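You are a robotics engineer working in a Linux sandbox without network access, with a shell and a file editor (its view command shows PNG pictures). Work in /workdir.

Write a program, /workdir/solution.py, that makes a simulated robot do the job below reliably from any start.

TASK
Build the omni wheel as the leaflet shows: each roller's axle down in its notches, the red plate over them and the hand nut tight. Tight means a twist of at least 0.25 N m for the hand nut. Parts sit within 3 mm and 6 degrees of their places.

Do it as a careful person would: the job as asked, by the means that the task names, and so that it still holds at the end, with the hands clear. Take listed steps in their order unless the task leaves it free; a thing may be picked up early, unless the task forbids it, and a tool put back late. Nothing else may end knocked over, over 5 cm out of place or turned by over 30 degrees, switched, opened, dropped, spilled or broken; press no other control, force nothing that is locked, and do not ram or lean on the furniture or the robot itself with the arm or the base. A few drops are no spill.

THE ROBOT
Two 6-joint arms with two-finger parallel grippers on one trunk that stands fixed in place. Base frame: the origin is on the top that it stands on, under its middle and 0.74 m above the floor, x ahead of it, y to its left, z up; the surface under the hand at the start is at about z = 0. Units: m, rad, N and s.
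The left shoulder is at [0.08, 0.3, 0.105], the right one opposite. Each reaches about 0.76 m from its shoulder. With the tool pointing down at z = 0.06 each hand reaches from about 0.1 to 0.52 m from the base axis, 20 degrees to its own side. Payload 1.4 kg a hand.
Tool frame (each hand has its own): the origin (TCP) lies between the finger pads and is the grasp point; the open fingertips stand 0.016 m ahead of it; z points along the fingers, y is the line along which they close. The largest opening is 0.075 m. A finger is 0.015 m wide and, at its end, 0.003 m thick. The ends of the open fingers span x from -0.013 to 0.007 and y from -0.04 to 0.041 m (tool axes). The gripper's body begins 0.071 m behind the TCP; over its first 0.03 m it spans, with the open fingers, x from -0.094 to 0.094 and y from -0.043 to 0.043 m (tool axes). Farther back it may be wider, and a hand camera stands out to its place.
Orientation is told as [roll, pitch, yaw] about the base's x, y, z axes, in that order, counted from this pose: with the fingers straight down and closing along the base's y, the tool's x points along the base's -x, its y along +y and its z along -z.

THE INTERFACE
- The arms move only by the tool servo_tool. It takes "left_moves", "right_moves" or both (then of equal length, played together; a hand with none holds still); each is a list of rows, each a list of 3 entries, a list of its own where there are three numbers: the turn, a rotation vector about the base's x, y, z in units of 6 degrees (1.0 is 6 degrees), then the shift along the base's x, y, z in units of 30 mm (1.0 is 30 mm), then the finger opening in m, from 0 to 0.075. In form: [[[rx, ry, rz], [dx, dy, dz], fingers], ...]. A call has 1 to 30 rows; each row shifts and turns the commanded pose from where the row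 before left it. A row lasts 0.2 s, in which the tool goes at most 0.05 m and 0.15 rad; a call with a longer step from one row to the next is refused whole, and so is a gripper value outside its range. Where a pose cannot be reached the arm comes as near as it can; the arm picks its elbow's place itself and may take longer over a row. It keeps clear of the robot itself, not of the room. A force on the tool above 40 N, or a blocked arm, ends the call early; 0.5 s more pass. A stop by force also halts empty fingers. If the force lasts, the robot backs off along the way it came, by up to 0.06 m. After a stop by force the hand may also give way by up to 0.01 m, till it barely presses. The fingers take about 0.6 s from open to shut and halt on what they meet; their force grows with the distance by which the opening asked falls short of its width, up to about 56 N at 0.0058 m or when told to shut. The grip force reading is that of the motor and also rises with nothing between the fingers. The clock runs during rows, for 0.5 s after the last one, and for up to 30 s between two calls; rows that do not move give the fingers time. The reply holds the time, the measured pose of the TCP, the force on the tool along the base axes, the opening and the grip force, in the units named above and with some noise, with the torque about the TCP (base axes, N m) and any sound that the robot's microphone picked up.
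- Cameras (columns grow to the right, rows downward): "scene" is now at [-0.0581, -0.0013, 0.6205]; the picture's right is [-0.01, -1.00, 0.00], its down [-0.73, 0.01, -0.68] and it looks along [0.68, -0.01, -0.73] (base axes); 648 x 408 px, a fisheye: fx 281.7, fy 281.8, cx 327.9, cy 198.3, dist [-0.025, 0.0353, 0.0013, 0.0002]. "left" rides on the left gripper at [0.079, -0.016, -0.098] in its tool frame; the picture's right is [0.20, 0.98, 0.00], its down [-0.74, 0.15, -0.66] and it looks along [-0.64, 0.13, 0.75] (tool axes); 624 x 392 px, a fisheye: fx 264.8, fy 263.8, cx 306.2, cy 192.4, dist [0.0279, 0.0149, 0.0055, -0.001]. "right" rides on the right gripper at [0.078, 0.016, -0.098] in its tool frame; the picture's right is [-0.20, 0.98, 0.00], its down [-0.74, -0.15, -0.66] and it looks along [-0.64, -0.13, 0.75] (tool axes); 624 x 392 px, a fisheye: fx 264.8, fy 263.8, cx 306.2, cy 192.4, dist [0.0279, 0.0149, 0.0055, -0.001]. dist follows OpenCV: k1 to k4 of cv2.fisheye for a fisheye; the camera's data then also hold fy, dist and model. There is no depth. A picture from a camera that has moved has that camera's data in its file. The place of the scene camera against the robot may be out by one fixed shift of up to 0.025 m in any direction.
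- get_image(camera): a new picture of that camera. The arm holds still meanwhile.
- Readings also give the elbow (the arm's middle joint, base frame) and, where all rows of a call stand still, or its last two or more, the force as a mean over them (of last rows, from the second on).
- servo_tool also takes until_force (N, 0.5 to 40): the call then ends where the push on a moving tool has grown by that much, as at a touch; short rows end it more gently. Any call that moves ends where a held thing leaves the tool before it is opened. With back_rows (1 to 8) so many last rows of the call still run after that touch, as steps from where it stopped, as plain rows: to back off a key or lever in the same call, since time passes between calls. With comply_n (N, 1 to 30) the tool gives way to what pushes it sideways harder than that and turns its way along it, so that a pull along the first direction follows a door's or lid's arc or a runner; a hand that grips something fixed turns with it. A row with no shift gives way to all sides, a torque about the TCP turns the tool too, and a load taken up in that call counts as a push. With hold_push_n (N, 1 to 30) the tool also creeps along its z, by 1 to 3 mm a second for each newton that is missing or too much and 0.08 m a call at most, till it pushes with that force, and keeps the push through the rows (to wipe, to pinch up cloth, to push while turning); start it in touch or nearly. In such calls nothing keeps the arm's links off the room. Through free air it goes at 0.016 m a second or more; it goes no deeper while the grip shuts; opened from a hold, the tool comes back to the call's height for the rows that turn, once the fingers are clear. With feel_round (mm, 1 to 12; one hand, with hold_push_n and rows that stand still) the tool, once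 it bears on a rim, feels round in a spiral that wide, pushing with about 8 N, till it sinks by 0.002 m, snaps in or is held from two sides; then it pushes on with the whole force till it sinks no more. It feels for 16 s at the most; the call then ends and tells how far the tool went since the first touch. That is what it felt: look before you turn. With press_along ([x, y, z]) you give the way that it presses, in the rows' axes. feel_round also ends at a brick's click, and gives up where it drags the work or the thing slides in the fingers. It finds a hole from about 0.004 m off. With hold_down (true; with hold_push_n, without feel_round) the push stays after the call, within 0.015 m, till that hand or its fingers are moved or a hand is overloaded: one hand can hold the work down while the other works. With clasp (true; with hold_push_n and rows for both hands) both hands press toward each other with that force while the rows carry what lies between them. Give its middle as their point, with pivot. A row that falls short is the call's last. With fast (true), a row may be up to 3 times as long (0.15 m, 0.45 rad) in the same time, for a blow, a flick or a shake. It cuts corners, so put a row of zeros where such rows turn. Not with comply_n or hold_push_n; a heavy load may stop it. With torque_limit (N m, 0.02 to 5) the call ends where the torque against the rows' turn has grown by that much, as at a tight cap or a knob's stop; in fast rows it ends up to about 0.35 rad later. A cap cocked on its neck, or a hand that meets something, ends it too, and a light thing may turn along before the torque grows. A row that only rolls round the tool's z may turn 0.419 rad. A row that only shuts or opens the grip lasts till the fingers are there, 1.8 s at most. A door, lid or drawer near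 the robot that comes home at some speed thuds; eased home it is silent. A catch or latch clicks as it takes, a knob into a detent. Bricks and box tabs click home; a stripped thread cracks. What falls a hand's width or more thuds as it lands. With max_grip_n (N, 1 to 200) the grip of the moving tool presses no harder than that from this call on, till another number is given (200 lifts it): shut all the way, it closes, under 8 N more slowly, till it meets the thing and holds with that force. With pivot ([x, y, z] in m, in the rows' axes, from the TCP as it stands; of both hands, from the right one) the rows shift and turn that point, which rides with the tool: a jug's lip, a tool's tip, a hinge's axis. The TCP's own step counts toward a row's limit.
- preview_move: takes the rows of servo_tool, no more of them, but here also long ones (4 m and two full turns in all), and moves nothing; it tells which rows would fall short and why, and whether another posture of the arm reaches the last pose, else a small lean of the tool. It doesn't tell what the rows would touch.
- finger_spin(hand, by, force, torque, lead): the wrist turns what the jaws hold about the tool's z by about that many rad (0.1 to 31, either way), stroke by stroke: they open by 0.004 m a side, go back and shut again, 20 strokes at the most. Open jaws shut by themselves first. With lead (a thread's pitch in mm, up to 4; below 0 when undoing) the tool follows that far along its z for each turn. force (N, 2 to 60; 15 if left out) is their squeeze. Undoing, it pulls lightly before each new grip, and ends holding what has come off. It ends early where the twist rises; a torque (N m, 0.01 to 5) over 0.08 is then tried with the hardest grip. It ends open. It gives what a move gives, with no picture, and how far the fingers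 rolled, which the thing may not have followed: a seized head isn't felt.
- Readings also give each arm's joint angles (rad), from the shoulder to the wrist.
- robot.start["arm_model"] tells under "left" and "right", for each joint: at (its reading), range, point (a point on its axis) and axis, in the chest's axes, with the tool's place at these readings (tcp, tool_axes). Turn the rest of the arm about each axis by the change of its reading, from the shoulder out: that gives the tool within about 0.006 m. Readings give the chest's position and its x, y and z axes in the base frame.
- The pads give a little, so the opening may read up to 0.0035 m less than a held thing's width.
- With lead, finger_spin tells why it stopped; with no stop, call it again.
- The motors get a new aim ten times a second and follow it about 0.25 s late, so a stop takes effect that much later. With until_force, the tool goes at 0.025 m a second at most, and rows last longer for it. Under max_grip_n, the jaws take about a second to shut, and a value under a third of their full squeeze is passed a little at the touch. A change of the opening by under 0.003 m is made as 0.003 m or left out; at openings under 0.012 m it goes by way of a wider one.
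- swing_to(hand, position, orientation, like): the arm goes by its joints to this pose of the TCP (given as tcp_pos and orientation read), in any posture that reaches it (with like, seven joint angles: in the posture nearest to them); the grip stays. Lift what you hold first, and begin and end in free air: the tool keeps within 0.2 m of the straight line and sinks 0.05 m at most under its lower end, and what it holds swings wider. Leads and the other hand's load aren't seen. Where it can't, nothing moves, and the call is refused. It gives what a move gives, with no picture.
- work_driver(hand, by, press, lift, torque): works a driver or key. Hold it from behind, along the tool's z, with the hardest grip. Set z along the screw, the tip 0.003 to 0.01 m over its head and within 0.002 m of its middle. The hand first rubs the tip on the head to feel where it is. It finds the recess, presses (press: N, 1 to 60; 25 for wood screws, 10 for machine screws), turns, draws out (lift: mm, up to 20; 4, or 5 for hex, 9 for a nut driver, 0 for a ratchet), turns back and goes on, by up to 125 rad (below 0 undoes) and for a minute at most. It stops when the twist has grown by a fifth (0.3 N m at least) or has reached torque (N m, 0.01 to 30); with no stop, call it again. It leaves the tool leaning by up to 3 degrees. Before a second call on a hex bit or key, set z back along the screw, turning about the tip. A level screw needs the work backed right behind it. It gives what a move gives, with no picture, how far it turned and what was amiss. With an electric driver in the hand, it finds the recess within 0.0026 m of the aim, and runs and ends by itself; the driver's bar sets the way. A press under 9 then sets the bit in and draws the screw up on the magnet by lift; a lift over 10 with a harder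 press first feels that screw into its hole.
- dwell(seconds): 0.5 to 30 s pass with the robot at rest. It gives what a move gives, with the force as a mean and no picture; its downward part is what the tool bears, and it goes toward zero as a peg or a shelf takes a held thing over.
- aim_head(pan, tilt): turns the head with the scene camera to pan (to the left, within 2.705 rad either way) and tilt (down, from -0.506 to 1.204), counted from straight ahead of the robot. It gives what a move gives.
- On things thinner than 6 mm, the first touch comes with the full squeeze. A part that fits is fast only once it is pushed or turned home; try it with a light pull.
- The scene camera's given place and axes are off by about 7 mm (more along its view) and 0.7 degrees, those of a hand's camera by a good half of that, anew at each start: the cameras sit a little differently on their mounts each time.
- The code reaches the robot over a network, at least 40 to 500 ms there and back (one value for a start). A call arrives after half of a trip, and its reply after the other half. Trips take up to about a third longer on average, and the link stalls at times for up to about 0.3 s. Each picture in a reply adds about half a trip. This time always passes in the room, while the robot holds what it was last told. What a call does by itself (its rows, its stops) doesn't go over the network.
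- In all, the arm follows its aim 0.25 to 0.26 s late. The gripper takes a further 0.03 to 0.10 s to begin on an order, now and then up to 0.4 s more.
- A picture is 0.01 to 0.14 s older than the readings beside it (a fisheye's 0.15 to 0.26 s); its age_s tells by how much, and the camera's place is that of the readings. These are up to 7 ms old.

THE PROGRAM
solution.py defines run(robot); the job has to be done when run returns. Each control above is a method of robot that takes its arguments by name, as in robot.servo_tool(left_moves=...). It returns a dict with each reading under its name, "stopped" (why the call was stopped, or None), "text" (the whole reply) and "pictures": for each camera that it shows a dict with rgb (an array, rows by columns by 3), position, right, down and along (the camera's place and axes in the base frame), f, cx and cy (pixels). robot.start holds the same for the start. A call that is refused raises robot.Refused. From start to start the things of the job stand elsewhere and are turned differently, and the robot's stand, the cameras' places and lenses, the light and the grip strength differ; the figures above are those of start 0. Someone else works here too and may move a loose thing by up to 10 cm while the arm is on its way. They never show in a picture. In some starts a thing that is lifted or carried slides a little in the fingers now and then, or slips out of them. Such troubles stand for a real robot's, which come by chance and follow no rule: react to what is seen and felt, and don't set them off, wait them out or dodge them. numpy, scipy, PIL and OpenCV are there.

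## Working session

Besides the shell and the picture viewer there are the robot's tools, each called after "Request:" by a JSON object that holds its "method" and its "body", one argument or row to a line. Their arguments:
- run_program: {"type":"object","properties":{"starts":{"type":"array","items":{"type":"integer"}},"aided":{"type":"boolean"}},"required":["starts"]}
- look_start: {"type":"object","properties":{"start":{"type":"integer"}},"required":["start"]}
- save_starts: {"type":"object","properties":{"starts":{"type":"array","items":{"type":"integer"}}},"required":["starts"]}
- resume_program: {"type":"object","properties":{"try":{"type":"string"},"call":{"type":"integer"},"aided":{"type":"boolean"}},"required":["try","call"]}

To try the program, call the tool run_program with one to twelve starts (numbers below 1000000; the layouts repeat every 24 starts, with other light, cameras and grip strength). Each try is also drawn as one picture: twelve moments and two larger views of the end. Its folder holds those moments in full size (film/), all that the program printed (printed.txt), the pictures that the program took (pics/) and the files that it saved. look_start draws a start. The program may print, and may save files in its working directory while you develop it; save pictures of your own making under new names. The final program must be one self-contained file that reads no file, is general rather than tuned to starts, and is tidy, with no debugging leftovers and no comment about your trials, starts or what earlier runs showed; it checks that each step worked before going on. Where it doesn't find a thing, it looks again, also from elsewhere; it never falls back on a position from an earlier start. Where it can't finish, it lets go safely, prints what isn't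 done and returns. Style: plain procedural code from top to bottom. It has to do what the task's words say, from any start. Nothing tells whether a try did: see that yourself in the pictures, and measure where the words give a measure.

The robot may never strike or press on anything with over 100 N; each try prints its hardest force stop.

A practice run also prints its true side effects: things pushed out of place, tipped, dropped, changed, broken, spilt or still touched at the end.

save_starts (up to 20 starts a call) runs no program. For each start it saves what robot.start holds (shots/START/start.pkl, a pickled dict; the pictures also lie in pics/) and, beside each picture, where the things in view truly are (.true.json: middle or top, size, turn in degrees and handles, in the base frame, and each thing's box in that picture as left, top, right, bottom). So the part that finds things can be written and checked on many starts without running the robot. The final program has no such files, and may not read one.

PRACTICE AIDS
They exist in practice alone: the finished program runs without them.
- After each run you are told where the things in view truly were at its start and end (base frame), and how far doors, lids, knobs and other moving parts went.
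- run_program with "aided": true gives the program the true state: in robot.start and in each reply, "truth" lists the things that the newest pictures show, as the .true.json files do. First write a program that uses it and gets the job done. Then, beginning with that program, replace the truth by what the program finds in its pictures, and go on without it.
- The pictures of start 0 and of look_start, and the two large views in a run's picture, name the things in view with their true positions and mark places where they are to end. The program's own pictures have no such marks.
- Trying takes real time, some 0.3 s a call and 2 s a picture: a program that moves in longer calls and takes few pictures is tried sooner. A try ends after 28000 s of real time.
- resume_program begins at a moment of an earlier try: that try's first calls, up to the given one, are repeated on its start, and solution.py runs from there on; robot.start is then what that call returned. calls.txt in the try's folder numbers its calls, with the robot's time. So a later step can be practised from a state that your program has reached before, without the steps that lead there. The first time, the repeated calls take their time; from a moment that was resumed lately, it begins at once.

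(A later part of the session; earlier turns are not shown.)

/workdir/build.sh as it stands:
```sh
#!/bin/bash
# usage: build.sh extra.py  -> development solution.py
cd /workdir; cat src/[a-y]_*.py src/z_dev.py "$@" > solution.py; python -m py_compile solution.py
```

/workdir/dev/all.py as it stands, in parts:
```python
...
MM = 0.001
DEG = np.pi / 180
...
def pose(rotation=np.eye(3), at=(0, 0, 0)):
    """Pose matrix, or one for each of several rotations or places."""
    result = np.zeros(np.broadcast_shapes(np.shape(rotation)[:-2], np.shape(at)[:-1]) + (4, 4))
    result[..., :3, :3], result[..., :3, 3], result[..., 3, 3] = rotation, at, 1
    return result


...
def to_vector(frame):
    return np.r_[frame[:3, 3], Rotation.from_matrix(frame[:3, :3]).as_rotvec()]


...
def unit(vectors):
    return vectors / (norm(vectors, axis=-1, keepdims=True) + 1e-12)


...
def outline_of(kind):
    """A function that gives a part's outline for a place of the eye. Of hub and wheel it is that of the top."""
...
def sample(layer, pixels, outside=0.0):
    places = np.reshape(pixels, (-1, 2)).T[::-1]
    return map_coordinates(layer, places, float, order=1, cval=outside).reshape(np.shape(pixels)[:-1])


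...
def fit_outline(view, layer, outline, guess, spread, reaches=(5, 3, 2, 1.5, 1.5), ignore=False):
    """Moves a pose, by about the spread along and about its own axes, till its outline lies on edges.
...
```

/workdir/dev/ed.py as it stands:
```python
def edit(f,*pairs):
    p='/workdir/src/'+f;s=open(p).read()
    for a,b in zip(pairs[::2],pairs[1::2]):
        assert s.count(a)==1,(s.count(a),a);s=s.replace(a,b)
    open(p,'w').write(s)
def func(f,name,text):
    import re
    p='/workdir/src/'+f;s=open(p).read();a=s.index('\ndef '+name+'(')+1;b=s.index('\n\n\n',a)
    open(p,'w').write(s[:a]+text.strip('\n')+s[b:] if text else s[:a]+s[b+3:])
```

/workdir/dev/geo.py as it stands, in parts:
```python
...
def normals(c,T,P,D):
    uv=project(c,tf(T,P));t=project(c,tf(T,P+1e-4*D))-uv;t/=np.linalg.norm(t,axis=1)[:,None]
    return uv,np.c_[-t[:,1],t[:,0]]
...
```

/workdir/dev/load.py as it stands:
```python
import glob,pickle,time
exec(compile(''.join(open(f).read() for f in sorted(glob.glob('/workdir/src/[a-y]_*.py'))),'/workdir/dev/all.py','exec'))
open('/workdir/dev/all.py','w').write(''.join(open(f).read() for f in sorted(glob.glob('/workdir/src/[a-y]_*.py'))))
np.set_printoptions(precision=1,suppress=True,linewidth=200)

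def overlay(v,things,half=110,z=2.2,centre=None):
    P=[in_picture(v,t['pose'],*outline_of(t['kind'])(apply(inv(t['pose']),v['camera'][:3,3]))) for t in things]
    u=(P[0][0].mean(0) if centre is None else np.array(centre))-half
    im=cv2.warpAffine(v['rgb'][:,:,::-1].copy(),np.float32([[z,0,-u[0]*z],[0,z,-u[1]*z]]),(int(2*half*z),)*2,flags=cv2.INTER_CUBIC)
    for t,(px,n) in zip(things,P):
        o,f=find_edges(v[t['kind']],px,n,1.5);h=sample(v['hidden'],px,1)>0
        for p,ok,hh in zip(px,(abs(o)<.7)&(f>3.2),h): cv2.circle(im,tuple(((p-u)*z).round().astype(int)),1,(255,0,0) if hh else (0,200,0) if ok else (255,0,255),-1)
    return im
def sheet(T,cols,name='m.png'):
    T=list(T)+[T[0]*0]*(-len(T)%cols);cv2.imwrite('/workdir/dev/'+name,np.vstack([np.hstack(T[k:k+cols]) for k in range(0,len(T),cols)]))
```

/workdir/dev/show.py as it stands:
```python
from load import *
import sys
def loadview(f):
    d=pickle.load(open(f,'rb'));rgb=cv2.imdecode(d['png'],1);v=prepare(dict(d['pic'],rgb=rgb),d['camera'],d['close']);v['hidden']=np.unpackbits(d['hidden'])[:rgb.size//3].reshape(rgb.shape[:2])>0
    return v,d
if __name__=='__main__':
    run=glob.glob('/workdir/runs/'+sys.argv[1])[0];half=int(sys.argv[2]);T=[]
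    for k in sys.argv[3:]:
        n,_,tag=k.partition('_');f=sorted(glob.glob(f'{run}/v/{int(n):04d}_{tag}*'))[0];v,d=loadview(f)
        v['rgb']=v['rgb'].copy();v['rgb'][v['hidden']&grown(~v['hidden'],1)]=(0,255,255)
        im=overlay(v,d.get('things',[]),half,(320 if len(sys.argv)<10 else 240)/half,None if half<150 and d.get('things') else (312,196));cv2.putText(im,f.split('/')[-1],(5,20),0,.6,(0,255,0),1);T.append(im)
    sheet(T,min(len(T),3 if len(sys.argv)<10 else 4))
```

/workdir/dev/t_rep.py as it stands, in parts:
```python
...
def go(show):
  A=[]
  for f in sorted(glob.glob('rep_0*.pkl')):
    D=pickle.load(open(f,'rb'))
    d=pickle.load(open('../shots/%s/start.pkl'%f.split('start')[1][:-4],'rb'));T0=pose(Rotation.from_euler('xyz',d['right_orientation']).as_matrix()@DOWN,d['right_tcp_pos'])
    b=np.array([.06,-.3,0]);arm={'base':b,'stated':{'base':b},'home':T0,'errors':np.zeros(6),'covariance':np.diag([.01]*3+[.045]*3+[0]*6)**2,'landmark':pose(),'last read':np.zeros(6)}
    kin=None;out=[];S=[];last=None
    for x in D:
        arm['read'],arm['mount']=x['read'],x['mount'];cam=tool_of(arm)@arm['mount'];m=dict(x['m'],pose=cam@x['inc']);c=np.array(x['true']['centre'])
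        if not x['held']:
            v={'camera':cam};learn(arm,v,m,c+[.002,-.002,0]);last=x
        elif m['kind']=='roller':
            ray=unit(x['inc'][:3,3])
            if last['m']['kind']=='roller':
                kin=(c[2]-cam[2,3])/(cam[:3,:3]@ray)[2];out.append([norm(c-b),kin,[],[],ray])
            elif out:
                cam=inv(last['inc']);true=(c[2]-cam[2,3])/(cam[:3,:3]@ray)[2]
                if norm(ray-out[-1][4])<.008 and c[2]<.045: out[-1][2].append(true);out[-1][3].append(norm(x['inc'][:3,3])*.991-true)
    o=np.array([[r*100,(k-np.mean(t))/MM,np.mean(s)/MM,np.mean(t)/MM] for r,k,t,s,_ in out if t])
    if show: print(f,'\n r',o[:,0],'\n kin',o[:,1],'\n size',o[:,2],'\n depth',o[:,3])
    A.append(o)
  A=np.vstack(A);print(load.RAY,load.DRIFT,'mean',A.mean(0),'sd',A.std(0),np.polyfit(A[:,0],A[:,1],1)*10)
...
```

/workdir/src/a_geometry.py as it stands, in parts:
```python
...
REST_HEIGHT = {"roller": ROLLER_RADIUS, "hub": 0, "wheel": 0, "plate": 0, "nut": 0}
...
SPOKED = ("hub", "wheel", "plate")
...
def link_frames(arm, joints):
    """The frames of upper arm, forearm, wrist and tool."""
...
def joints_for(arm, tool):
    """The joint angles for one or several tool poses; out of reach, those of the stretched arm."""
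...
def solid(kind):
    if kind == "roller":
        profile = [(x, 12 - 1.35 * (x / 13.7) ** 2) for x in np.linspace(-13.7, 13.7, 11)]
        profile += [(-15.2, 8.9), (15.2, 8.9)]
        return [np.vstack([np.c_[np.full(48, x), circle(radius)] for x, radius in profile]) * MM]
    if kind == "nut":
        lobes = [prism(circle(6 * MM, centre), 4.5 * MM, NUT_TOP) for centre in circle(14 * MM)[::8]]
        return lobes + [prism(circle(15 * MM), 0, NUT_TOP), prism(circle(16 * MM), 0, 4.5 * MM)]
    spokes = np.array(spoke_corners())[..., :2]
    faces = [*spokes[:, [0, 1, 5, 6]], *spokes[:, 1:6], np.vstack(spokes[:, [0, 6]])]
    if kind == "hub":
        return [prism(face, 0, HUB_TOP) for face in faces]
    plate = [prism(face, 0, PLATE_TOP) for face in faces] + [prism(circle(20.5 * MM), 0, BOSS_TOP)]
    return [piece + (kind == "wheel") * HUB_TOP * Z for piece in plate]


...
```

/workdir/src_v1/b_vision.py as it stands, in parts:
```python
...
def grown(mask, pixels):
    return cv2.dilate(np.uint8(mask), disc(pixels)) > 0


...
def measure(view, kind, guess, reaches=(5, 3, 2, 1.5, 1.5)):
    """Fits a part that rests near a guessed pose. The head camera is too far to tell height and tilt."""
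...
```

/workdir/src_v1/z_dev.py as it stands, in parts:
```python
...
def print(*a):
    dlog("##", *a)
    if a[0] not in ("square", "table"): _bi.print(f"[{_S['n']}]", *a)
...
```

```bash
cd /workdir/dev; sed -i 's/learn(arm,v,m,c+\[.002,-.002,0\])/learn(arm,v,m,pose(at=c+[.002,-.002,0]))/' t_rep.py; python t_rep.py
```

```text
0.012 0.006 mean [ 33.8   3.3   1.6 135.1] sd [9.6 4.2 1.7 4.1] [  2.  -33.8]
0.05 0.006 mean [ 33.8   3.1   1.6 135.1] sd [9.6 4.1 1.7 4.1] [  2.1 -42.2]
0.15 0.006 mean [ 33.8   3.    1.6 135.1] sd [9.6 4.2 1.7 4.1] [  2.3 -46.7]
0.05 0.003 mean [ 33.8   3.1   1.6 135.1] sd [9.6 4.4 1.7 4.1] [  2.4 -50.6]
0.15 0.003 mean [ 33.8   3.1   1.6 135.1] sd [9.6 4.4 1.7 4.1] [  2.5 -52.3]
rep_014_start13.pkl 
 r [36.6 35.7 45.4 17.9 33.7 30.5 39.6 43.3 42.3] 
 kin [ 0.1 -0.1  1.8  1.6  0.4  0.8  3.3  1.1  0.7] 
 size [ 0.7  0.7  0.8 -0.5 -0.5  1.7  1.4 -6.   1.9] 
 depth [134.7 138.  138.7 136.9 137.7 135.9 137.5 141.4 138.9]
rep_014_start18.pkl 
 r [34.7 38.  20.1 29.8 18.3 47.5 32.2 34.6 56.3] 
 kin [ 1.1  1.8 -0.8  0.5 -2.9 10.4  1.1  5.1  5.2] 
 size [ 1.2  0.9  0.5  0.9  1.8  3.6 -1.8  1.8  1.5] 
 depth [137.9 139.  138.  139.3 137.2 137.  139.  138.8 139.1]
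rep_014_start21.pkl 
 r [22.  38.  34.3 20.1 23.  40.8 40.5] 
 kin [2.  1.5 5.6 0.5 0.2 9.1 9.4] 
 size [ 1.  -0.4  1.1  0.3 -0.6  1.1  1.7] 
 depth [134.4 136.1 136.8 135.9 135.3 135.6 137.3]
rep_019_start0.pkl 
 r [34.8 36.4 51.5 40.  35.  34.6 26.7 30.1] 
 kin [ 2.9 11.2 21.6 13.9  1.5  3.6  0.3  1.4] 
 size [0.7 2.4 3.1 1.7 2.  5.8 2.2 2.5] 
 depth [135.4 131.2 135.2 134.4 134.2 133.3 131.9 134.6]
rep_019_start12.pkl 
 r [26.5 35.7 32.5 39.7 47.8 12.4 52.9 43.3] 
 kin [ 0.3  4.8  1.5  3.1  6.1 -0.9  7.3  3.9] 
 size [1.8 0.8 1.6 1.4 2.6 0.6 4.9 3.4] 
 depth [129.8 129.6 130.4 129.6 129.1 131.4 130.2 126.6]
rep_019_start2.pkl 
 r [27.4] 
 kin [-1.4] 
 size [1.] 
 depth [140.5]
rep_019_start20.pkl 
 r [22.6 35.7 28.2 20.4 32.1 20.  40.8 33.2] 
 kin [-2.5  0.8  0.5 -0.4  3.4  3.8 12.4  1.3] 
 size [ 0.3  0.7  1.1  2.8  1.7 -0.1  1.3  3.5] 
 depth [131.2 131.  130.5 129.3 129.  130.  132.5 130.5]
rep_019_start22.pkl 
 r [19.6 29.3 43.8 49.4 26.3] 
 kin [ 3.3  1.5 12.7  7.5 -0.7] 
 size [1.8 1.4 3.  4.2 3.9] 
 depth [128.7 130.8 130.7 131.7 132.6]
rep_019_start7.pkl 
 r [38.2 30.6 28.4 23.4 43.4 50.8 26.7 35.8 23.3] 
 kin [ 3.2  2.8  0.9  4.1 -2.3  1.3 -0.6  0.7  3.1] 
 size [3.3 1.2 2.6 4.  2.6 5.3 1.7 2.2 2.1] 
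 depth [141.  139.5 139.8 141.3 140.7 143.5 139.2 141.7 139.5]
0.15 0.003 mean [ 33.8   3.1   1.6 135.1] sd [9.6 4.4 1.7 4.1] [  2.5 -52.3]
```

```bash
cd /workdir; head -5 runs/019_start22/printed.txt; n=$(grep -m1 -o '^\[[0-9]*\] Setback' runs/019_start22/printed.txt | tr -dc 0-9); awk -F'[][]' -v n=$n '$2>=n-22 && $2<=n' runs/019_start22/dbg.txt | grep -v 'lag\|survey\|  > ' | cut -c1-200; echo; cat runs/019_start0/printed.txt | grep Setb; grep -c . runs/019_start0/dbg.txt; grep -il 'slid\|slip' runs/*/*.txt | head
```

```text
[138] Setback: the roller could not be lined up with its place
[247] Setback: there is no place to put the roller down
[255] Setback: there is no place to put the roller down
[262] Setback: there is no place to put the roller down
[269] Setback: there is no place to put the roller down
[117] learn roller fit 0.83 seen 1.00 sur 4 miss [-1.1  0.   2.6  2.8  6.2 -0.3] err [-1.2  0.2  0.5 -0.4  4.6  0.4] at [122.6 137.4  12.1   0.5   0.3   3.2] ([0.123, 0.131, 0.012], -177.0, 0)
[119] learn roller fit 0.75 seen 1.00 sur 1 miss [-0.6  0.2  1.9 -2.  -1.5 -0.7] err [-1.2  0.3  0.5 -0.5  4.6  0.4] at [122.2 137.3  12.1   0.3   0.2   3. ] ([0.123, 0.131, 0.012], -177.0, 0)
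[125] held roller fit 0.68/0.60 seen 0.62 [-0.8  0.2  8.2] axis [-57.1   2.5   4.7] was [-2.8  0.3 10.8] at [120.5 135.7  60.7] ([0.122, 0.13, 0.058], -177.0, 6)
[127] learn hub fit 0.98 seen 0.71 sur 10076 miss [-0.1  2.2 -0.2 -0.2  0.7  0. ] err [-1.3  0.3  0.4 -0.9  4.9  0.5] at [ 259.1 -122.4    0.    -0.     0.    41.7] ([0.259, -0.13, 0.026], -93.0, 0)
[127] held roller fit 0.73/0.48 seen 0.63 [-1.5 -0.1  9. ] axis [-57.3   0.9   0.6] was [-2.8  0.3 10.8] at [300.4 -83.3  65.5] ([0.299, -0.09, 0.069], 132.0, 5)
[127] line 18.0 [-2.4  0.7 34.9] [-2.6 -0.6  1.6]
[129] learn hub fit 0.98 seen 0.64 sur 1 miss [ 0.3  0.6 -0.2  0.1  0.1  0. ] err [-1.4  0.2  0.4 -0.9  4.8  0.6] at [ 259.3 -122.2    0.    -0.     0.    41.7] ([0.259, -0.13, 0.026], -93.0, 0)
[129] held roller fit 0.70/0.73 seen 0.63 [-1.7 -0.5  9.6] axis [-57.3  -0.6   2.1] was [-0.8  0.   8.1] at [301.6 -83.8  32.3] ([0.3, -0.09, 0.036], 131.0, 2)
[129] line 18.0 [-1.4  0.2  2.3] [0.2 0.  0.2]
[131] learn hub fit 0.98 seen 0.64 sur 1 miss [-0.  -0.3  0.2 -0.   0.1 -0.1] err [-1.4  0.2  0.4 -0.9  4.8  0.6] at [ 259.4 -122.2    0.    -0.     0.    41.7] ([0.259, -0.13, 0.026], -93.0, 0)
[131] held roller fit 0.83/0.68 seen 0.65 [-1.9 -0.6  9.8] axis [-57.2  -0.4  -2.4] was [-0.8  0.   8.1] at [301.8 -84.2  30.9] ([0.3, -0.09, 0.035], 131.0, 2)
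[131] line 18.0 [-0.9  0.9  0.3] [-0.6  3.  -1.2]
[133] learn hub fit 0.99 seen 0.64 sur 0 miss [-0.2 -0.1  0.2  0.1  0.1 -0. ] err [-1.3  0.2  0.4 -1.   4.8  0.6] at [ 259.4 -122.3    0.    -0.     0.    41.8] ([0.259, -0.13, 0.026], -93.0, 0)
[133] held roller fit 0.75/0.73 seen 0.66 [-2.3 -0.5 10.4] axis [-57.1  -0.4  -5. ] was [-1.2 -0.5  8.8] at [302.7 -84.6  29.9] ([0.301, -0.091, 0.035], 132.0, 3)
[133] line 18.0 [ 0.1  0.5 -0.7] [ 1.6  3.  -0.1]
[135] learn hub fit 0.98 seen 0.64 sur 0 miss [0.  0.3 0.  0.  0.  0.1] err [-1.4  0.2  0.4 -1.   4.8  0.7] at [ 259.5 -122.2    0.    -0.     0.    41.8] ([0.259, -0.13, 0.026], -93.0, 0)
[135] held roller fit 0.81/0.64 seen 0.66 [-2.3 -0.8 10.2] axis [-57.2  -2.1  -1.6] was [-1.6 -0.4  9.4] at [301.4 -85.2  30.4] ([0.3, -0.091, 0.035], 132.0, 6)
[135] line 18.0 [-0.2  1.9 -0.1] [ 0.4 -3.2 -2. ]
[137] learn hub fit 0.98 seen 0.69 sur 2 miss [-0.1  0.9 -0.2 -0.   0.   0.3] err [-1.5  0.1  0.5 -1.   4.8  0.9] at [ 259.2 -122.7    0.    -0.     0.    42.1] ([0.259, -0.13, 0.026], -93.0, 0)
[137] held roller fit 0.85/0.83 seen 0.64 [-1.5 -0.2  9.1] axis [-57.3   0.5   0.8] was [-1.6 -0.6  9.2] at [304.8 -83.3  32.5] ([0.304, -0.09, 0.036], 133.0, 4)
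[137] line 18.0 [ 0.9 -2.4  1.9] [-0.2 -2.6  2.2]
[138] ## Setback: the roller could not be lined up with its place

[46] Setback: the right hand can't get at the roller
[130] Setback: the right hand can't get at the roller
[142] Setback: the right hand can't get at the roller
[339] Setback: the roller doesn't go down into its notches
[371] Setback: the roller could not be lined up with its place
[387] Setback: the right hand can't get at the roller
[398] Setback: the right hand can't get at the roller
[475] Setback: the right hand can't get at the roller
[585] Setback: no loose roller is to be found within reach
1059
```

```bash
cd /workdir/dev; python show.py 019_start22 70 117 125 133_held; cp m.png m1.png; python show.py 019_start7 70 176 192_held 325_held; cp m.png m2.png; n=$(ls ../runs/019_start0/v/*held* | sed -n '5p;30p;50p' | xargs -n1 basename | cut -c1-4 | sed 's/$/_held/'); python show.py 019_start0 70 $n; python -c "
import cv2,numpy as np
cv2.imwrite('m.png',cv2.resize(np.vstack([cv2.imread(f) for f in ('m1.png','m2.png','m.png')]),None,fx=.7,fy=.7,interpolation=cv2.INTER_AREA))"
```

```text
(no output)
```

View /workdir/dev/m.png

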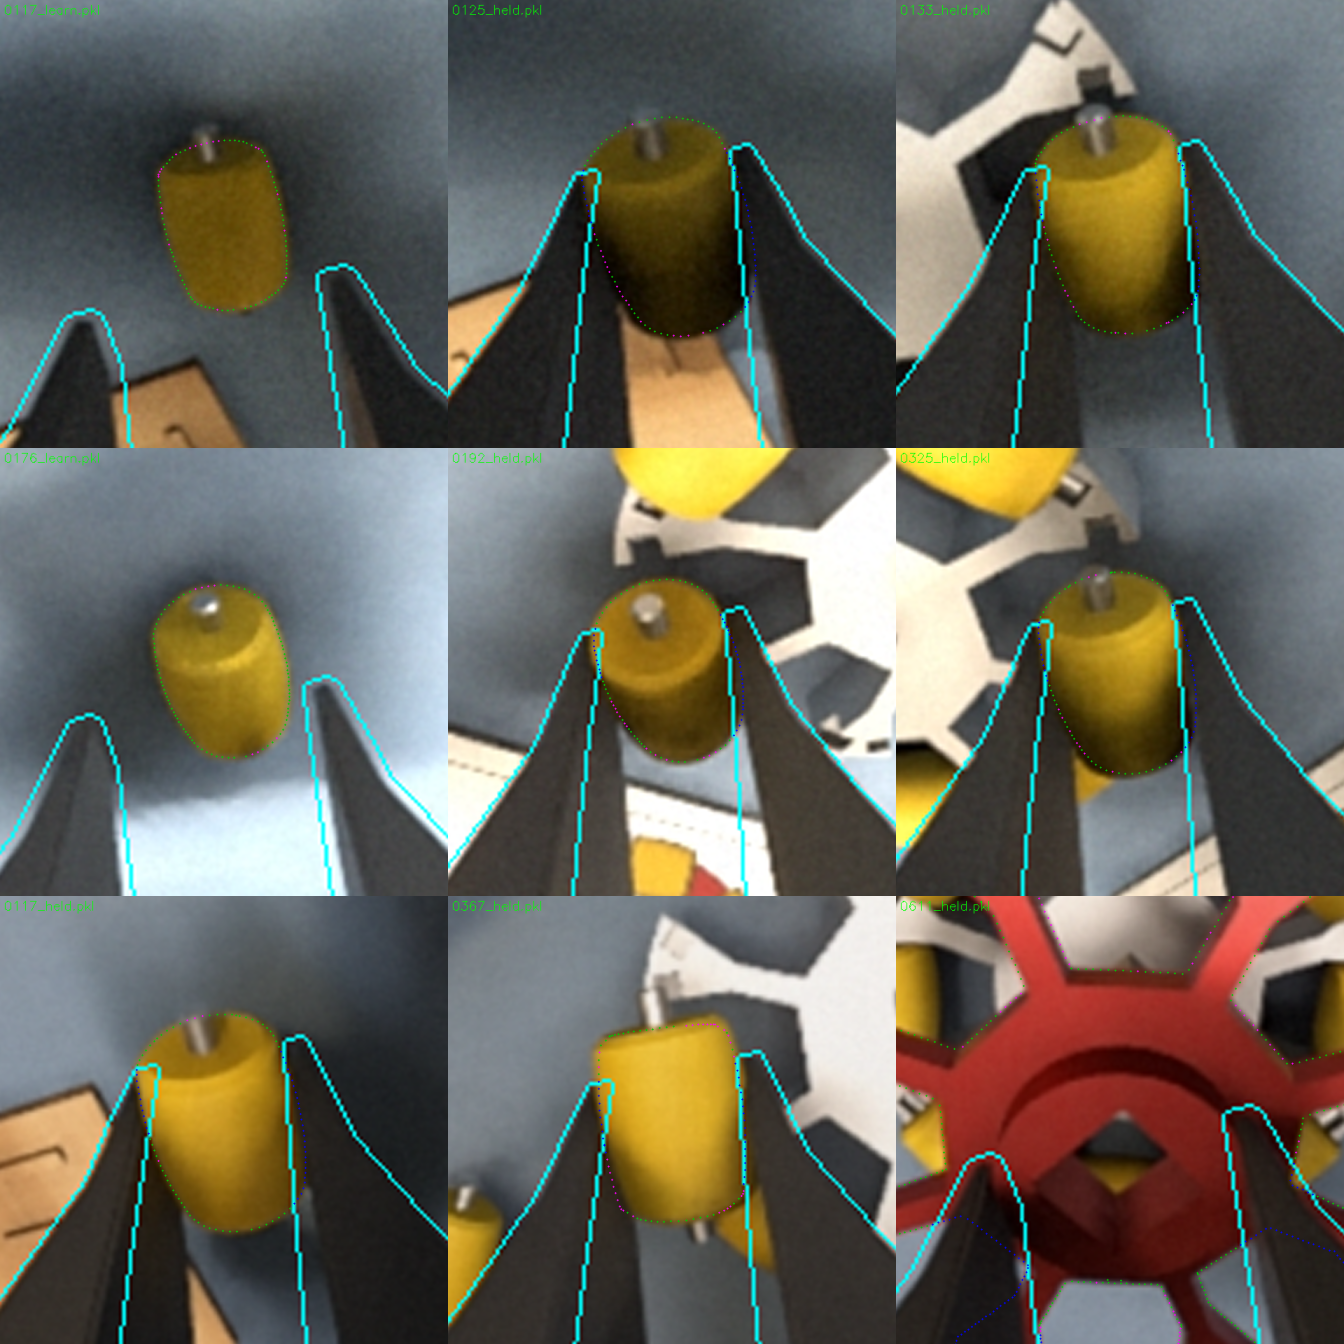

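```bash
cd /workdir/dev; cat > t_held.py <<'E'
import load
from show import *
import os
if not os.path.exists('heldset.pkl'):
  H=[]
  for f in sorted(glob.glob('rep_0*.pkl')):
    last=None
    for x in pickle.load(open(f,'rb')):
        if not x['held']: last=x;continue
        if x['m']['kind']!='roller': continue
        d=pickle.load(open(x['f'],'rb'))
        if last['m']['kind']=='roller': first=d['arm']['held']['pose'];gid=x['f'];continue
        c=x['true']['centre']
        if c[2]<.045: H.append(dict(run=f,f=x['f'],gid=gid,first=first,hubcam=inv(last['inc']),z=c[2]))
  pickle.dump(H,open('heldset.pkl','wb'))
H=pickle.load(open('heldset.pkl','rb'))
old=load.find_edges
def find_edges(layer, pixels, normals, reach):
    if layer.ndim==2: return old(layer,pixels,normals,reach)
    offsets = np.arange(-reach - 1, reach + 1.01, 0.25)
    P=pixels[:, None] + offsets[:, None] * normals[:, None]
    profiles = np.stack([sample(layer[...,k], P, np.nan) for k in range(3)],-1)
    falls, offsets = np.nan_to_num(norm(profiles[:, :-4] - profiles[:, 4:],axis=-1)), offsets[2:-2]
    best = np.argmax(falls * np.exp(-0.5 * (offsets / reach) ** 2), axis=1)
    steepest = falls[np.arange(len(best)), best]
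    weights = np.maximum(falls - 0.5 * steepest[:, None], 0) * (abs(offsets - offsets[best, None]) < 1.6)
    return weights @ offsets / (weights.sum(axis=1) + 1e-9), steepest
load.find_edges=find_edges
R={}
for h in H:
    v,d=loadview(h['f']);arm=d['arm'];tool=v['camera']@inv(arm['mount']);g=d['things'][0]['pose']
    a=h['first'][:3,0]*(1,0,1);a=unit(a);g2=pose(tool[:3,:3]@np.array([a,Y,np.cross(a,Y)]).T,g[:3,3])
    v['c']=v['rgb'].astype(np.float32);out=[]
    free=[8*MM]*3+[4*DEG]*3;tight=[8*MM]*3+[.1*DEG,.1*DEG,1*DEG]
    fits=[d['things'][0],fit_outline(v,'roller',outline_of('roller'),g2,tight)]
    fits+=[fit_outline(v,'c',outline_of('roller'),fits[1]['pose'],s,(2.5,2,2)) for s in (tight,free)]
    for t in fits:
        p=(inv(v['camera'])@t['pose'])[:3,3];cam=h['hubcam'];true=(h['z']-cam[2,3])/(cam[:3,:3]@unit(p))[2];out.append((norm(p)-true)/MM)
    T=inv(tool)@fits[2]['pose']
    R.setdefault(h['run'],[]).append(out+[fits[2]['fit']*100,to_vector(inv(g2)@fits[3]['pose'])[4]/DEG,T[1,3]/MM,T[1,0]*np.sign(T[0,0])/DEG])
for k,o in R.items(): print(k,len(o),np.median(o,0),np.std(o,0))
A=np.vstack(list(R.values()));print(np.median(A,0),np.percentile(abs(A-np.median(A,0)),[68,95],axis=0))
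E
python t_held.py
```

```text
rep_014_start13.pkl 26 [ 2.1  2.2  2.1  2.1 91.9 -0.1 -0.2  0.1] [2.1 3.7 0.7 0.9 4.3 1.  0.1 0.3]
rep_014_start18.pkl 27 [ 2.8  2.3  2.2  2.3 91.7 -0.4 -0.1  0.2] [1.4 0.7 0.6 0.5 4.5 1.8 0.1 0.4]
rep_014_start21.pkl 13 [ 2.   1.9  2.3  2.6 95.  -1.  -0.1 -0.2] [0.8 0.4 0.4 0.5 1.9 1.1 0.1 0.4]
rep_019_start0.pkl 24 [ 3.   4.   3.2  2.3 90.2  2.9 -0.3 -0.4] [2.8 2.4 1.1 0.5 7.5 2.6 0.2 0.9]
rep_019_start12.pkl 14 [ 3.5  2.4  2.4  2.4 95.2 -0.2 -0.2  0.1] [1.6 0.6 0.8 0.8 2.1 1.  0.1 0.3]
rep_019_start2.pkl 1 [ 2.3  2.   1.8  2.2 95.  -0.9  0.  -0.2] [0. 0. 0. 0. 0. 0. 0. 0.]
rep_019_start20.pkl 27 [ 2.3  2.4  2.4  2.2 88.5  0.3 -0.  -0. ] [1.  1.7 0.7 0.7 3.3 1.4 0.1 0.4]
rep_019_start22.pkl 20 [ 4.4  4.   2.8  2.3 89.8  0.4 -0.2 -0.1] [1.6 1.3 0.6 0.7 4.  2.3 0.  0.5]
rep_019_start7.pkl 34 [ 5.2  4.7  3.3  3.6 93.3 -0.8 -0.1  0.2] [1.9 1.6 0.9 1.4 3.3 1.1 0.1 0.4]
[ 3.   2.7  2.5  2.4 91.8 -0.2 -0.1  0. ] [[1.7 1.5 0.9 0.7 4.8 1.7 0.1 0.5]
 [4.7 4.  1.7 2.5 8.2 3.6 0.2 1. ]]
```

```bash
cd /workdir; L(){ awk -F'[][]' -v a=$2 -v b=$3 '$2>=a && $2<=b' runs/$1/dbg.txt | grep -v "${4:-lag\|  > }" | cut -c1-${5:-190}; echo; }; L 019_start22 222 247; L 019_start0 43 46; L 019_start0 127 130;  L 019_start0 383 387; L 019_start0 470 476; L 019_start0 578 585; cat > dev/L <<'E'
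#!/bin/bash
awk -F'[][]' -v a=$2 -v b=$3 '$2>=a && $2<=b' /workdir/runs/$1/dbg.txt | grep -v "${4:-lag\|  > }" | sed 's/  */ /g' | cut -c1-${5:-190}; echo
E
chmod +x dev/L
```

```text
[222] learn hub fit 0.98 seen 0.64 sur 3114 miss [ 0.1 -0.1  3.2 -0.2 -0.5 -0. ] err [-1.7  0.3  0.6 -0.3  4.9  1.1] at [ 259.7 -128.     0.    -0.    -0.    41.2] ([0.26, -0.13, 0.026], -94
[222] held roller fit 0.53/0.38 seen 0.65 [-1.9  0.3 12.8] axis [-57.1   4.9   0.7] was [-2.2  0.5 12.1] at [224.2 -85.2  62.2] ([0.223, -0.089, 0.067], -139.0, 8)
[222] line 18.0 [ 2.   2.  31.2] [ 0.2  0.1 -0.2]
[224] learn hub fit 0.98 seen 0.58 sur 0 miss [-0.4  0.4  0.1 -0.   0.1 -0.1] err [-1.7  0.3  0.6 -0.4  4.9  1.1] at [ 259.7 -127.7    0.    -0.     0.    41.1] ([0.26, -0.13, 0.026], -94.0,
[224] held roller fit 0.54/0.42 seen 0.66 [-1.4  0.4 12.4] axis [-56.9   6.4  -1.8] was [-2.2  0.5 12.1] at [222.6 -85.5  33.5] ([0.222, -0.089, 0.037], -139.0, 8)
[224] line 18.0 [0.7 1.7 2.2] [ 0.3  0.2 -0.2]
[226] learn hub fit 0.98 seen 0.59 sur 0 miss [-0.1  0.2  0.2  0.   0.  -0. ] err [-1.7  0.3  0.6 -0.4  4.8  1.1] at [ 259.7 -127.7    0.    -0.     0.    41.1] ([0.26, -0.13, 0.026], -94.0,
[226] held roller fit 0.56/0.56 seen 0.65 [-2.6 -0.6 14.1] axis [-57.3  -0.3   1. ] was [-2.2  0.5 12.1] at [224.1 -85.4  31.7] ([0.222, -0.089, 0.037], -139.0, 8)
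[226] line 18.0 [0.6 1.6 1.9] [ 0.2  0.1 -0.2]
[228] learn hub fit 0.97 seen 0.57 sur 0 miss [ 0.1  0.3  0.1 -0.   0.1 -0. ] err [-1.8  0.3  0.6 -0.5  4.8  1.1] at [ 259.7 -127.6    0.    -0.     0.    41.1] ([0.26, -0.13, 0.026], -94.0,
[228] held roller fit 0.67/0.42 seen 0.62 [-1.1 -0.  11.5] axis [-57.2   2.1   2.9] was [-2.2  0.5 12.1] at [221.2 -85.1  33.6] ([0.22, -0.088, 0.037], -139.0, 8)
[228] line 18.0 [0.  0.1 1.3] [ 0.2  0.2 -0.2]
[230] learn hub fit 0.98 seen 0.52 sur 4 miss [-0.8  0.4 -0.  -0.   0.1  0.5] err [-1.9  0.3  0.5 -0.5  4.8  1. ] at [ 259.8 -127.6    0.    -0.     0.    41.1] ([0.259, -0.131, 0.026], -93.
[230] line 0.0 [ 1.9 -0.4 -2.4] [ 0.2  0.4 -0.8]
[234] learn hub fit 0.98 seen 0.69 sur 2 miss [ 0.1 -1.2  0.6 -0.  -0.1  0.2] err [-1.8  0.3  0.6 -0.6  5.   0.9] at [ 259.5 -127.9    0.     0.     0.    41.2] ([0.259, -0.131, 0.026], -93.
[234] seats [0 0 1 1 1 1 1 0] 1:- 2:0.92/0.8 3:0.99/0.4 4:1.00/0.9 5:0.99/0.7
[234] MARK roller 5 372
[235] survey h0.98[ 260. -128.] n0.75[360.  43.] p0.98[ 105. -461.] r1.00[ 151. -236.] r1.00[319. 267.] r0.73[ 331. -132.] n0.43[-93. 287.]
[235] grasp right roller [318.6 267.   12.3   0.   -0.   27.2] 3.3 [ -0.   0. -45.]
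[237] learn roller fit 0.86 seen 1.00 sur 14257 miss [12.2  4.1 -0.6  2.6 -2.4  0.1] err [-1.5  0.1  0.8 -0.5  5.   1. ] at [324.6 275.3  11.9   0.5  -0.7  24.7] ([0.317, 0.267, 0.012], -154
[237] grasp right roller [324.6 275.3  11.9   0.5  -0.7  24.7] 3.4 [ -0.   0. -50.]
[239] learn roller fit 0.82 seen 1.00 sur 4 miss [-4.9 -0.5  2.5 -1.7  0.1  1.4] err [-1.6  0.4  0.7 -0.5  5.1  0.8] at [323.2 273.8  12.    0.3  -0.7  25.2] ([0.317, 0.267, 0.012], -154.0, 
[241] learn roller fit 0.85 seen 1.00 sur 7 miss [-3.  -1.5  1.8  0.8  2.6 -0.6] err [-1.4  0.6  0.6 -0.4  5.1  1.1] at [321.5 272.4  12.    0.1   0.   25.3] ([0.317, 0.267, 0.012], -154.0, 
[247] held roller fit 0.75/0.86 seen 0.76 [ 3.  -1.  14.4] axis [-32.8   0.9  47. ] was [ 2.9 -0.4 12.8] at [303.7 261.3  46.5] ([0.3, 0.255, 0.048], -154.0, 4)
[247] ## Setback: there is no place to put the roller down

[43] learn hub fit 0.98 seen 0.83 sur 2 miss [-0.4 -0.9  0.7 -0.1  0.  -0.1] err [ 0.4 -0.   0.9 -1.6 -1.   0.6] at [162.5 -98.3   0.    0.    0.   31. ] ([0.162, -0.098, 0.026], 165.0, 0)
[43] seats [0 1 0 0 0 0 0 0] 1:0.99/0.6 2:- 3:- 4:-
[43] MARK roller 1 61
[44] survey h0.98[162. -98.] n0.67[351.  26.] r1.00[78. 96.] r1.00[367. 214.] r1.00[183. 206.] r1.00[ 165. -229.] r0.98[ 318. -352.] r0.89[ 283. -181.] r0.86[153.  50.] p0.98[ 227. -519.]
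[44] grasp right roller [ 165.4 -229.1   12.     0.    -0.   133.3] 0.5 [180.   0.   0.]
[46] learn roller fit 0.99 seen 1.00 sur 6313 miss [-4.   2.  -8.8 -0.6  0.6  0. ] err [ 0.4  0.   0.7 -1.6 -1.   0.6] at [ 167.2 -232.4    5.    -0.    -0.   134. ] ([0.164, -0.229, 0.012],
[46] ## Setback: the right hand can't get at the roller

[127] learn hub fit 0.96 seen 0.88 sur 5 miss [-1.   0.8  0.6  0.   0.   0.8] err [ 0.1  0.3  0.5 -1.  -1.3  0.1] at [ 162.9 -100.8   -0.     0.     0.    30.6] ([0.16, -0.098, 0.026], 166.0
[127] seats [0 1 0 0 0 0 0 1] 4:- 5:- 6:- 7:1.00/1.3
[127] MARK roller 2 190
[128] survey h0.96[ 163. -101.] n0.75[351.  26.] r0.98[ 318. -352.] r0.97[183. 206.] r0.96[368. 214.] r0.87[ 165. -230.] p0.98[ 226. -519.] r0.96[ 283. -181.]
[128] grasp right roller [ 283.3 -181.3   12.    -0.     0.    -4.7] 0.2 [-0.  0.  0.]
[130] learn roller fit 0.94 seen 1.00 sur 2838 miss [ 1.4 -5.  -8.7 -2.4 -0.2 -0. ] err [ 0.2  0.1  0.4 -1.  -1.3  0.1] at [ 284.1 -185.2    5.    -0.2    0.    -4.8] ([0.28, -0.181, 0.012],
[130] ## Setback: the right hand can't get at the roller

[385] survey h0.99[166. -98.] p0.97[ 227. -519.] r0.97[ 166. -230.] r0.91[ 283. -181.] n0.75[351.  26.] r1.00[ 316. -352.] r0.96[168. -39.] r0.70[229. -50.] r1.00[319. -79.]
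[385] grasp right roller [ 315.9 -352.5   12.5   -0.     0.   163. ] 1.1 [180.   0.   0.]
[387] learn roller fit 0.97 seen 1.00 sur 8822 miss [  2.2   6.8 -13.8  -1.3  19.4   0.2] err [-0.2  0.8  0.6 -1.1 -1.1  0.5] at [ 313.5 -357.2    0.3  -28.1    2.7  167. ] ([0.312, -0.349, 
[387] ## Setback: the right hand can't get at the roller

[472] learn hub fit 0.99 seen 0.71 sur 1 miss [ 0.5 -0.9  0.4 -0.1 -0.1 -0.2] err [ 0.2  0.2  1.  -1.2 -0.9  0.9] at [160.7 -99.2   0.    0.   -0.   31. ] ([0.16, -0.097, 0.026], 165.0, 0)
[472] seats [1 1 1 0 0 1 1 1] 2:0.99/0.5 3:- 4:- 5:1.00/0.5
[472] MARK roller 6 713
[473] survey h0.99[161. -99.] r0.64[ 282. -182.] n0.75[351.  26.] p0.79[ 226. -518.] r0.91[ 316. -353.] r0.70[229. -50.]
[473] grasp right roller [ 281.6 -182.    11.7   -0.1    0.1   65.6] 0.5 [-0.  0.  0.]
[475] learn roller fit 0.92 seen 1.00 sur 2482 miss [  2.4  -0.  -12.    2.3  -9.2   0.2] err [ 0.3  0.1  1.  -1.1 -0.9  0.9] at [ 283.6 -182.4    1.4   -0.4   -8.3   -7.4] ([0.28, -0.181, 0
[475] ## Setback: the right hand can't get at the roller

[581] survey h0.98[ 164. -101.] n0.75[351.  26.] r1.00[143. -41.] p0.94[ 226. -518.] n0.43[ 129. -326.] r0.88[224. -67.]
[585] ## Setback: no loose roller is to be found within reach
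```

```bash
cd /workdir/dev; cat > e1.py <<'E'
from ed import *
func('b_vision.py','find_edges','''
def find_edges(layer, pixels, normals, reach):
    """How far along each normal a layer falls, or a picture's colour changes, most steeply; and by how much."""
    offsets = np.arange(-reach - 1, reach + 1.01, 0.25)
    places = pixels[:, None] + offsets[:, None] * normals[:, None]
    profiles = np.dstack([sample(channel, places, np.nan) for channel in cv2.split(layer)])
    falls, offsets = np.nan_to_num(profiles[:, :-4] - profiles[:, 4:]), offsets[2:-2]
    falls = norm(falls, axis=-1) if layer.ndim == 3 else falls[..., 0]
    best = np.argmax(falls * np.exp(-0.5 * (offsets / reach) ** 2), axis=1)
    steepest = falls[np.arange(len(best)), best]
    weights = np.maximum(falls - 0.5 * steepest[:, None], 0) * (abs(offsets - offsets[best, None]) < 1.6)
    return weights @ offsets / (weights.sum(axis=1) + 1e-9), steepest
''')
edit('a_geometry.py','''[(x, 12 - 1.35 * (x / 13.7) ** 2) for x in np.linspace(-13.7, 13.7, 11)]
        profile += [(-15.2, 8.9), (15.2, 8.9)]''','''[(x, 11.8 - 1.33 * (x / 13.45) ** 2) for x in np.linspace(-13.45, 13.45, 11)]
        profile += [(-14.93, 8.74), (14.93, 8.74)]''')
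E
python e1.py
cat > t_rep0.py <<'E'
from show import *
for run in sorted(glob.glob('/workdir/runs/019_*'))+sorted(glob.glob('/workdir/runs/014_*')):
    D=[]
    for f in sorted(glob.glob(run+'/v/*_learn.pkl')+glob.glob(run+'/v/*_held.pkl'),key=lambda f:(f.split('/')[-1][:4],'held' in f)):
        v,d=loadview(f);t=d['things'][0];arm=d['arm']
        if arm['name']!='right': continue
        m0=measure(v,t['kind'],t['pose'],(3,2,1.5,1.5)) if 'learn' in f else t
        m=dict(m0,**fit_outline(v,'rgb',outline_of(t['kind']),m0['pose'],[20*MM]*3+[8*DEG]*3,(2.5,2,2),grown(v["yellow"] | v["red"], 2) if t['kind'] == "hub" else False))
        c=[x for x in d['truth'] if x['name'].endswith(t['kind'])]
        if not c: continue
        c=min(c,key=lambda x:norm(x['centre']-m['pose'][:3,3]))
        D.append(dict(f=f,held='held' in f,read=arm['read'],mount=pose(at=-2*MM*X)@arm['mount'],m=m,m0=m0,inc0=inv(v['camera'])@m0['pose'],inc=inv(v['camera'])@m['pose'],true=c))
    pickle.dump(D,open('rep_%s.pkl'%run.split('/')[-1],'wb'))
E
python t_rep0.py
cat > t_arm3.py <<'E'
from load import *
from scipy.optimize import least_squares
arm={'base':np.array([.06,-.3,0])}
for f in sorted(glob.glob('rep_0*.pkl')):
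    A=pickle.load(open(f,'rb'));D=[x for x in A if not x['held'] and x['m']['seen']>.5 and x['true']['centre'][2]<.03]
    K=np.array([x['m']['kind'] in SPOKED for x in D]);Q=joints_for(arm,np.array([x['read'] for x in D]));P=np.array([[*x['true']['centre'][:2],REST_HEIGHT[x['m']['kind']]] for x in D])
    print(f,'hub fit',*[np.percentile([x[k]['fit']*100 for x in D if x['m']['kind']=='hub'],[0,10,50]) for k in('m0','m')])
    for key in ('inc0','inc'):
        M=np.array([x[key] for x in D]);F=link_frames(arm,Q);r=lambda T:norm(T[:,:2,3]-arm['base'][:2],axis=1)
        com=F[3]@pose(at=[-.03,0,-.1]);lev=np.c_[0*K,r(com)-r(F[0])-.3,r(com)-r(F[1])-.25,r(com)-r(F[2]),0*K,0*K]
        def model(p): return pose(at=p[6:9])@link_frames(arm,Q+p[:6]+lev*np.r_[0,p[9:12],0,0])[-1]@M
        def res(x):
            T=model(x);return np.r_[((T[:,:3,3]-P)/MM).ravel(),(T[K][:,:2,2]/DEG*3).ravel(),np.array(x)*np.array([100]*3+[20]*3+[50]*3+[20]*3)]
        x=least_squares(res,np.zeros(12),loss='soft_l1').x
        T=model(x);s=np.array([1/DEG]*6+[1000]*3+[1/DEG]*3)
        print('  rms',np.sqrt(((T[K,:3,3]-P[K])**2).mean(0))/MM,np.sqrt((T[K][:,:2,2]**2).mean(0))/DEG*10,'roller z',np.percentile((T[~K,2,3]-P[~K,2]),[0,20,50,80,100])/MM,'sag',(x*s)[9:])
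E
python t_arm3.py; grep -B3 'fell short' ../runs/019_start0/dbg.txt | cut -c1-250 | head -12
```

```text
rep_014_start13.pkl hub fit [92.3 96.7 98. ] [91.4 92.6 94.3]
  rms [30.  25.3 13.9] [268.  192.9] roller z [-47.9 -23.9  -1.1  11.2  19.5] sag [136.   42.1 190.7]
  rms [30.  25.3 13.9] [268.5 193. ] roller z [-47.2 -22.8  -1.   11.9  20. ] sag [136.2  42.1 186.9]
rep_014_start18.pkl hub fit [93.5 96.8 98.2] [90.8 92.4 94.7]
  rms [31.3 29.8 14.3] [215.3 192.4] roller z [-45.1 -15.6   0.5  11.8  27.9] sag [86.  21.3 42.1]
  rms [27.3 26.2 16.4] [186.7 221.8] roller z [-50.2 -19.2  -0.8  15.6  33.3] sag [95.9 11.4 28.5]
rep_014_start21.pkl hub fit [96.9 97.8 98.6] [91.7 92.9 95.6]
  rms [31.1 35.1 22.4] [268.2 166.4] roller z [-39.1  -9.5  -2.5   6.8  29.6] sag [ 84.5   3.3 102.1]
  rms [31.  35.  22.3] [268.7 166.5] roller z [-40.5 -11.   -2.6   7.8  30.1] sag [ 83.8   4.  103.6]
rep_019_start0.pkl hub fit [82.2 95.5 98.3] [84.  91.5 95.7]
  rms [26.6 34.5 16.5] [293.7 250.7] roller z [-72.9 -15.   -1.5   4.9  29. ] sag [76.6  7.7 67.7]
  rms [26.7 34.7 16.4] [294.6 249. ] roller z [-71.5 -15.   -0.7   6.8  29.2] sag [75.3  7.3 65.1]
rep_019_start12.pkl hub fit [87.4 92.4 97.7] [84.8 89.3 94.5]
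  rms [34.  31.2 11.3] [178.9 240.5] roller z [-69.9 -12.1   1.5   7.7  15.2] sag [ 66.7 -23.1  41.3]
  rms [34.  31.2 11.3] [179.  240.9] roller z [-71.  -12.7   1.2   7.7  14.9] sag [ 66.7 -23.3  41. ]
rep_019_start2.pkl hub fit [94.9 96.8 98.8] [94.4 94.9 98.4]
  rms [29.5  6.4  3.4] [ 65.8 172.5] roller z [-3.6 -2.2 -0.2  0.4  2.5] sag [128.2  26.3  -0.5]
  rms [29.8  6.6  3.4] [ 65.6 172.8] roller z [-4.3 -0.9  0.1  1.5  2.5] sag [109.   33.2  -0.5]
rep_019_start20.pkl hub fit [93.8 96.9 98. ] [90.5 93.1 95.4]
  rms [28.4 26.8 15.8] [160.7 252.4] roller z [-63.9 -46.6  -3.9  11.   20.7] sag [ 46.8 148.8 -36.9]
  rms [28.4 26.8 15.7] [160.9 253.2] roller z [-64.4 -46.2  -2.6  11.   20.1] sag [ 47.1 148.7 -36.7]
rep_019_start22.pkl hub fit [85.2 94.4 98.7] [83.9 90.3 95.1]
  rms [24.5 22.7 18.8] [276.1 214.5] roller z [-42.5 -19.   -0.9   8.4  17. ] sag [82.5 10.6  5.1]
  rms [24.5 22.7 18.5] [276.5 215. ] roller z [-40.7 -17.2  -0.8   5.3  19.6] sag [83.  12.1  5.2]
rep_019_start7.pkl hub fit [71.7 83.1 94.9] [71.  83.6 91.8]
  rms [29.9 28.  17. ] [230.5 237.5] roller z [-20.3  -6.    1.8   8.5  18.6] sag [85.2 -0.5 95. ]
  rms [29.7 28.1 17.1] [231.9 238.2] roller z [-19.   -4.2   1.7  10.7  23.6] sag [86.1 -1.1 94.2]
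[55] lag [ 2.  -1.5  1.3] [ 1.   1.5 -4.6]
[56]   > servo r 4 [-2.   1.5 -1.3]  t 98.6 [ 121.  -129.4   96.8] F [-1.0, 0.6, 0.6] Tz -0.03 w 0.075 
[56] lag [ 2.  -1.6  1.3] [ 1.   1.5 -4.5]
[56] ## Looking again: the right arm fell short by 3 mm
--
[69] lag [ 3.6 -2.   0.6] [ 1.4  1.8 -5.2]
[70]   > servo r 5 [-3.6  2.  -0.6]  t 143.9 [ 122.8 -130.    96. ] F [-0.1, 0.8, 0.1] Tz -0.01 w 0.075 
[70] lag [ 3.6 -2.   0.6] [ 1.4  1.8 -5.2]
[70] ## Looking again: the right arm fell short by 4 mm
--
[81] lag [ 2.7 -0.7  1.1] [ 0.9  1.5 -4.6]
[82]   > servo r 4 [-2.7  0.7 -1.1]  t 179.8 [ 122.  -129.    96.5] F [0.3, 2.1, 1.0] Tz 0.04 w 0.075 
```

```bash
cd /workdir/dev; sed -i "s/M=np.array(\[x\[key\] for/M=np.array([x['mount']@x[key] for/; s/print(f,'hub fit'.*/print(f)/" t_arm3.py; python t_arm3.py; ./L 019_start0 50 56 zzz 420
```

```text
rep_014_start13.pkl
  rms [0.8 0.6 3.9] [2.6 2.6] roller z [-2.3 -1.9 -1.  -0.4  1.4] sag [ 1.9 -1.  -1.2]
  rms [0.8 0.6 3.8] [2.2 2.3] roller z [-2.7 -1.  -0.8 -0.2  1.3] sag [ 2.2 -1.  -1. ]
rep_014_start18.pkl
  rms [0.5 0.6 3.7] [2.  3.6] roller z [-1.1  0.1  0.8  1.3  5. ] sag [1.2 0.2 3.6]
  rms [0.5 0.6 3.7] [1.7 3.3] roller z [-1.5 -0.5  0.4  0.9  3.9] sag [1.3 0.8 2.9]
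rep_014_start21.pkl
  rms [0.7 0.9 1. ] [1.6 1.6] roller z [-2.3 -0.3  2.   2.9  3.8] sag [ 2.4 -1.6  3. ]
  rms [0.7 0.9 0.9] [1.6 1.8] roller z [-3.3 -1.1  1.   2.   3.3] sag [ 2.4 -1.3  3.7]
rep_019_start0.pkl
  rms [0.9 0.9 1.2] [5.3 7. ] roller z [-9.2 -5.8 -4.4 -0.3  5.2] sag [2.6 0.7 4.1]
  rms [0.8 0.9 1.2] [4.9 6.4] roller z [-7.2 -4.  -2.6 -0.2  6.3] sag [2.6 0.5 3.9]
rep_019_start12.pkl
  rms [0.7 0.7 0.6] [2.2 3.4] roller z [-0.7  0.   0.6  2.3  3.9] sag [1.2 0.2 4.3]
  rms [0.7 0.6 0.5] [2.1 3.1] roller z [-0.6  0.1  0.4  2.4  4. ] sag [1.2 0.3 4.6]
rep_019_start2.pkl
  rms [0.7 0.5 0.4] [2.4 3.6] roller z [-3.1 -2.2 -1.9 -0.5  0.6] sag [ 3.5  0.  -0.2]
  rms [0.4 0.5 0.2] [2.8 3. ] roller z [-1.1 -0.3  0.4  0.9  1.2] sag [ 0.2  2.  -0.4]
rep_019_start20.pkl
  rms [0.5 0.8 0.5] [2.7 4.5] roller z [-3.  -1.3 -0.4  6.4  9.4] sag [ 2.5 -2.   4.3]
  rms [0.5 0.8 0.5] [2.2 4.2] roller z [-1.9 -1.4 -0.1  7.   9.8] sag [ 2.5 -1.5  3.5]
rep_019_start22.pkl
  rms [0.7 0.8 0.9] [4.6 5.9] roller z [-8.2 -4.8 -3.4 -0.2  3.4] sag [ 2.4 -1.9  5.9]
  rms [0.7 0.8 0.8] [4.  5.9] roller z [-6.  -3.6 -1.4  0.4  4.8] sag [ 3.1 -2.2  5.3]
rep_019_start7.pkl
  rms [0.5 0.9 0.6] [2.3 3.4] roller z [-4.2 -2.2 -0.4  1.   6.8] sag [1.3 1.  3.2]
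  rms [0.6 0.9 0.6] [1.9 2.3] roller z [-0.6 -0.1  1.1  2.   7.6] sag [1.3 1.  4.5]
[50] > servo r 8 [ 31.8 106.7 -14.9] t 83.1 [ 192.7 -121.6 98.4] F [-0.4, -1.5, -1.2] Tz 0.02 w 0.075 
[50] lag [-1.5 -2.5 -0.7] [ 0.1 0.4 -0. ]
[51] learn hub fit 1.00 seen 0.87 sur 6286 miss [ 0.2 0.1 -0.2 -0.1 0.1 0. ] err [ 0.4 -0. 0.7 -1.7 -1. 0.6] at [162.9 -97.7 0. -0. 0. 31.1] ([0.162, -0.098, 0.026], 165.0, 0)
[51] seats [0 1 0 0 0 0 0 0] 0:- 1:1.00/0.6 4:- 5:- 6:- 7:-
[52] > servo r 30 [-63.1 -37.4 10.1] t 90.1 [ 130.6 -156. 109.2] F [0.9, 1.5, 1.1] Tz -0.09 w 0.075 
[53] > servo r 19 [-11.9 28.9 -13.6] t 94.5 [ 121. -129.3 96.9] F [1.0, 1.6, 1.0] Tz -0.01 w 0.075 
[53] lag [ 2. -1.5 1.4] [ 1. 1.5 -4.6]
[54] > servo r 4 [-2. 1.5 -1.4] t 95.9 [ 121. -129.3 96.9] F [0.1, 1.2, 0.0] Tz 0.0 w 0.075 
[54] lag [ 2. -1.5 1.4] [ 1. 1.5 -4.6]
[55] > servo r 4 [-2. 1.5 -1.4] t 97.2 [ 121. -129.3 96.8] F [0.5, 1.6, 1.0] Tz -0.02 w 0.075 
[55] lag [ 2. -1.5 1.3] [ 1. 1.5 -4.6]
[56] > servo r 4 [-2. 1.5 -1.3] t 98.6 [ 121. -129.4 96.8] F [-1.0, 0.6, 0.6] Tz -0.03 w 0.075 
[56] lag [ 2. -1.6 1.3] [ 1. 1.5 -4.5]
[56] ## Looking again: the right arm fell short by 3 mm
```

```bash
cd /workdir; cat > dev/x1.py <<'E'
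def run(robot):
    s=robot.start;_bi.print(s['right_joint angles'],s['right_orientation'],s['right_tcp_pos'])
    for r in ([0,0,1.5],[0,0,-1.5],[0,0,4]):
        _bi.print(robot.preview_move(right_moves=[[r,[0,0,0],0.075]])['text'][:400])
E
./build.sh dev/x1.py
```

```text
(no output)
```

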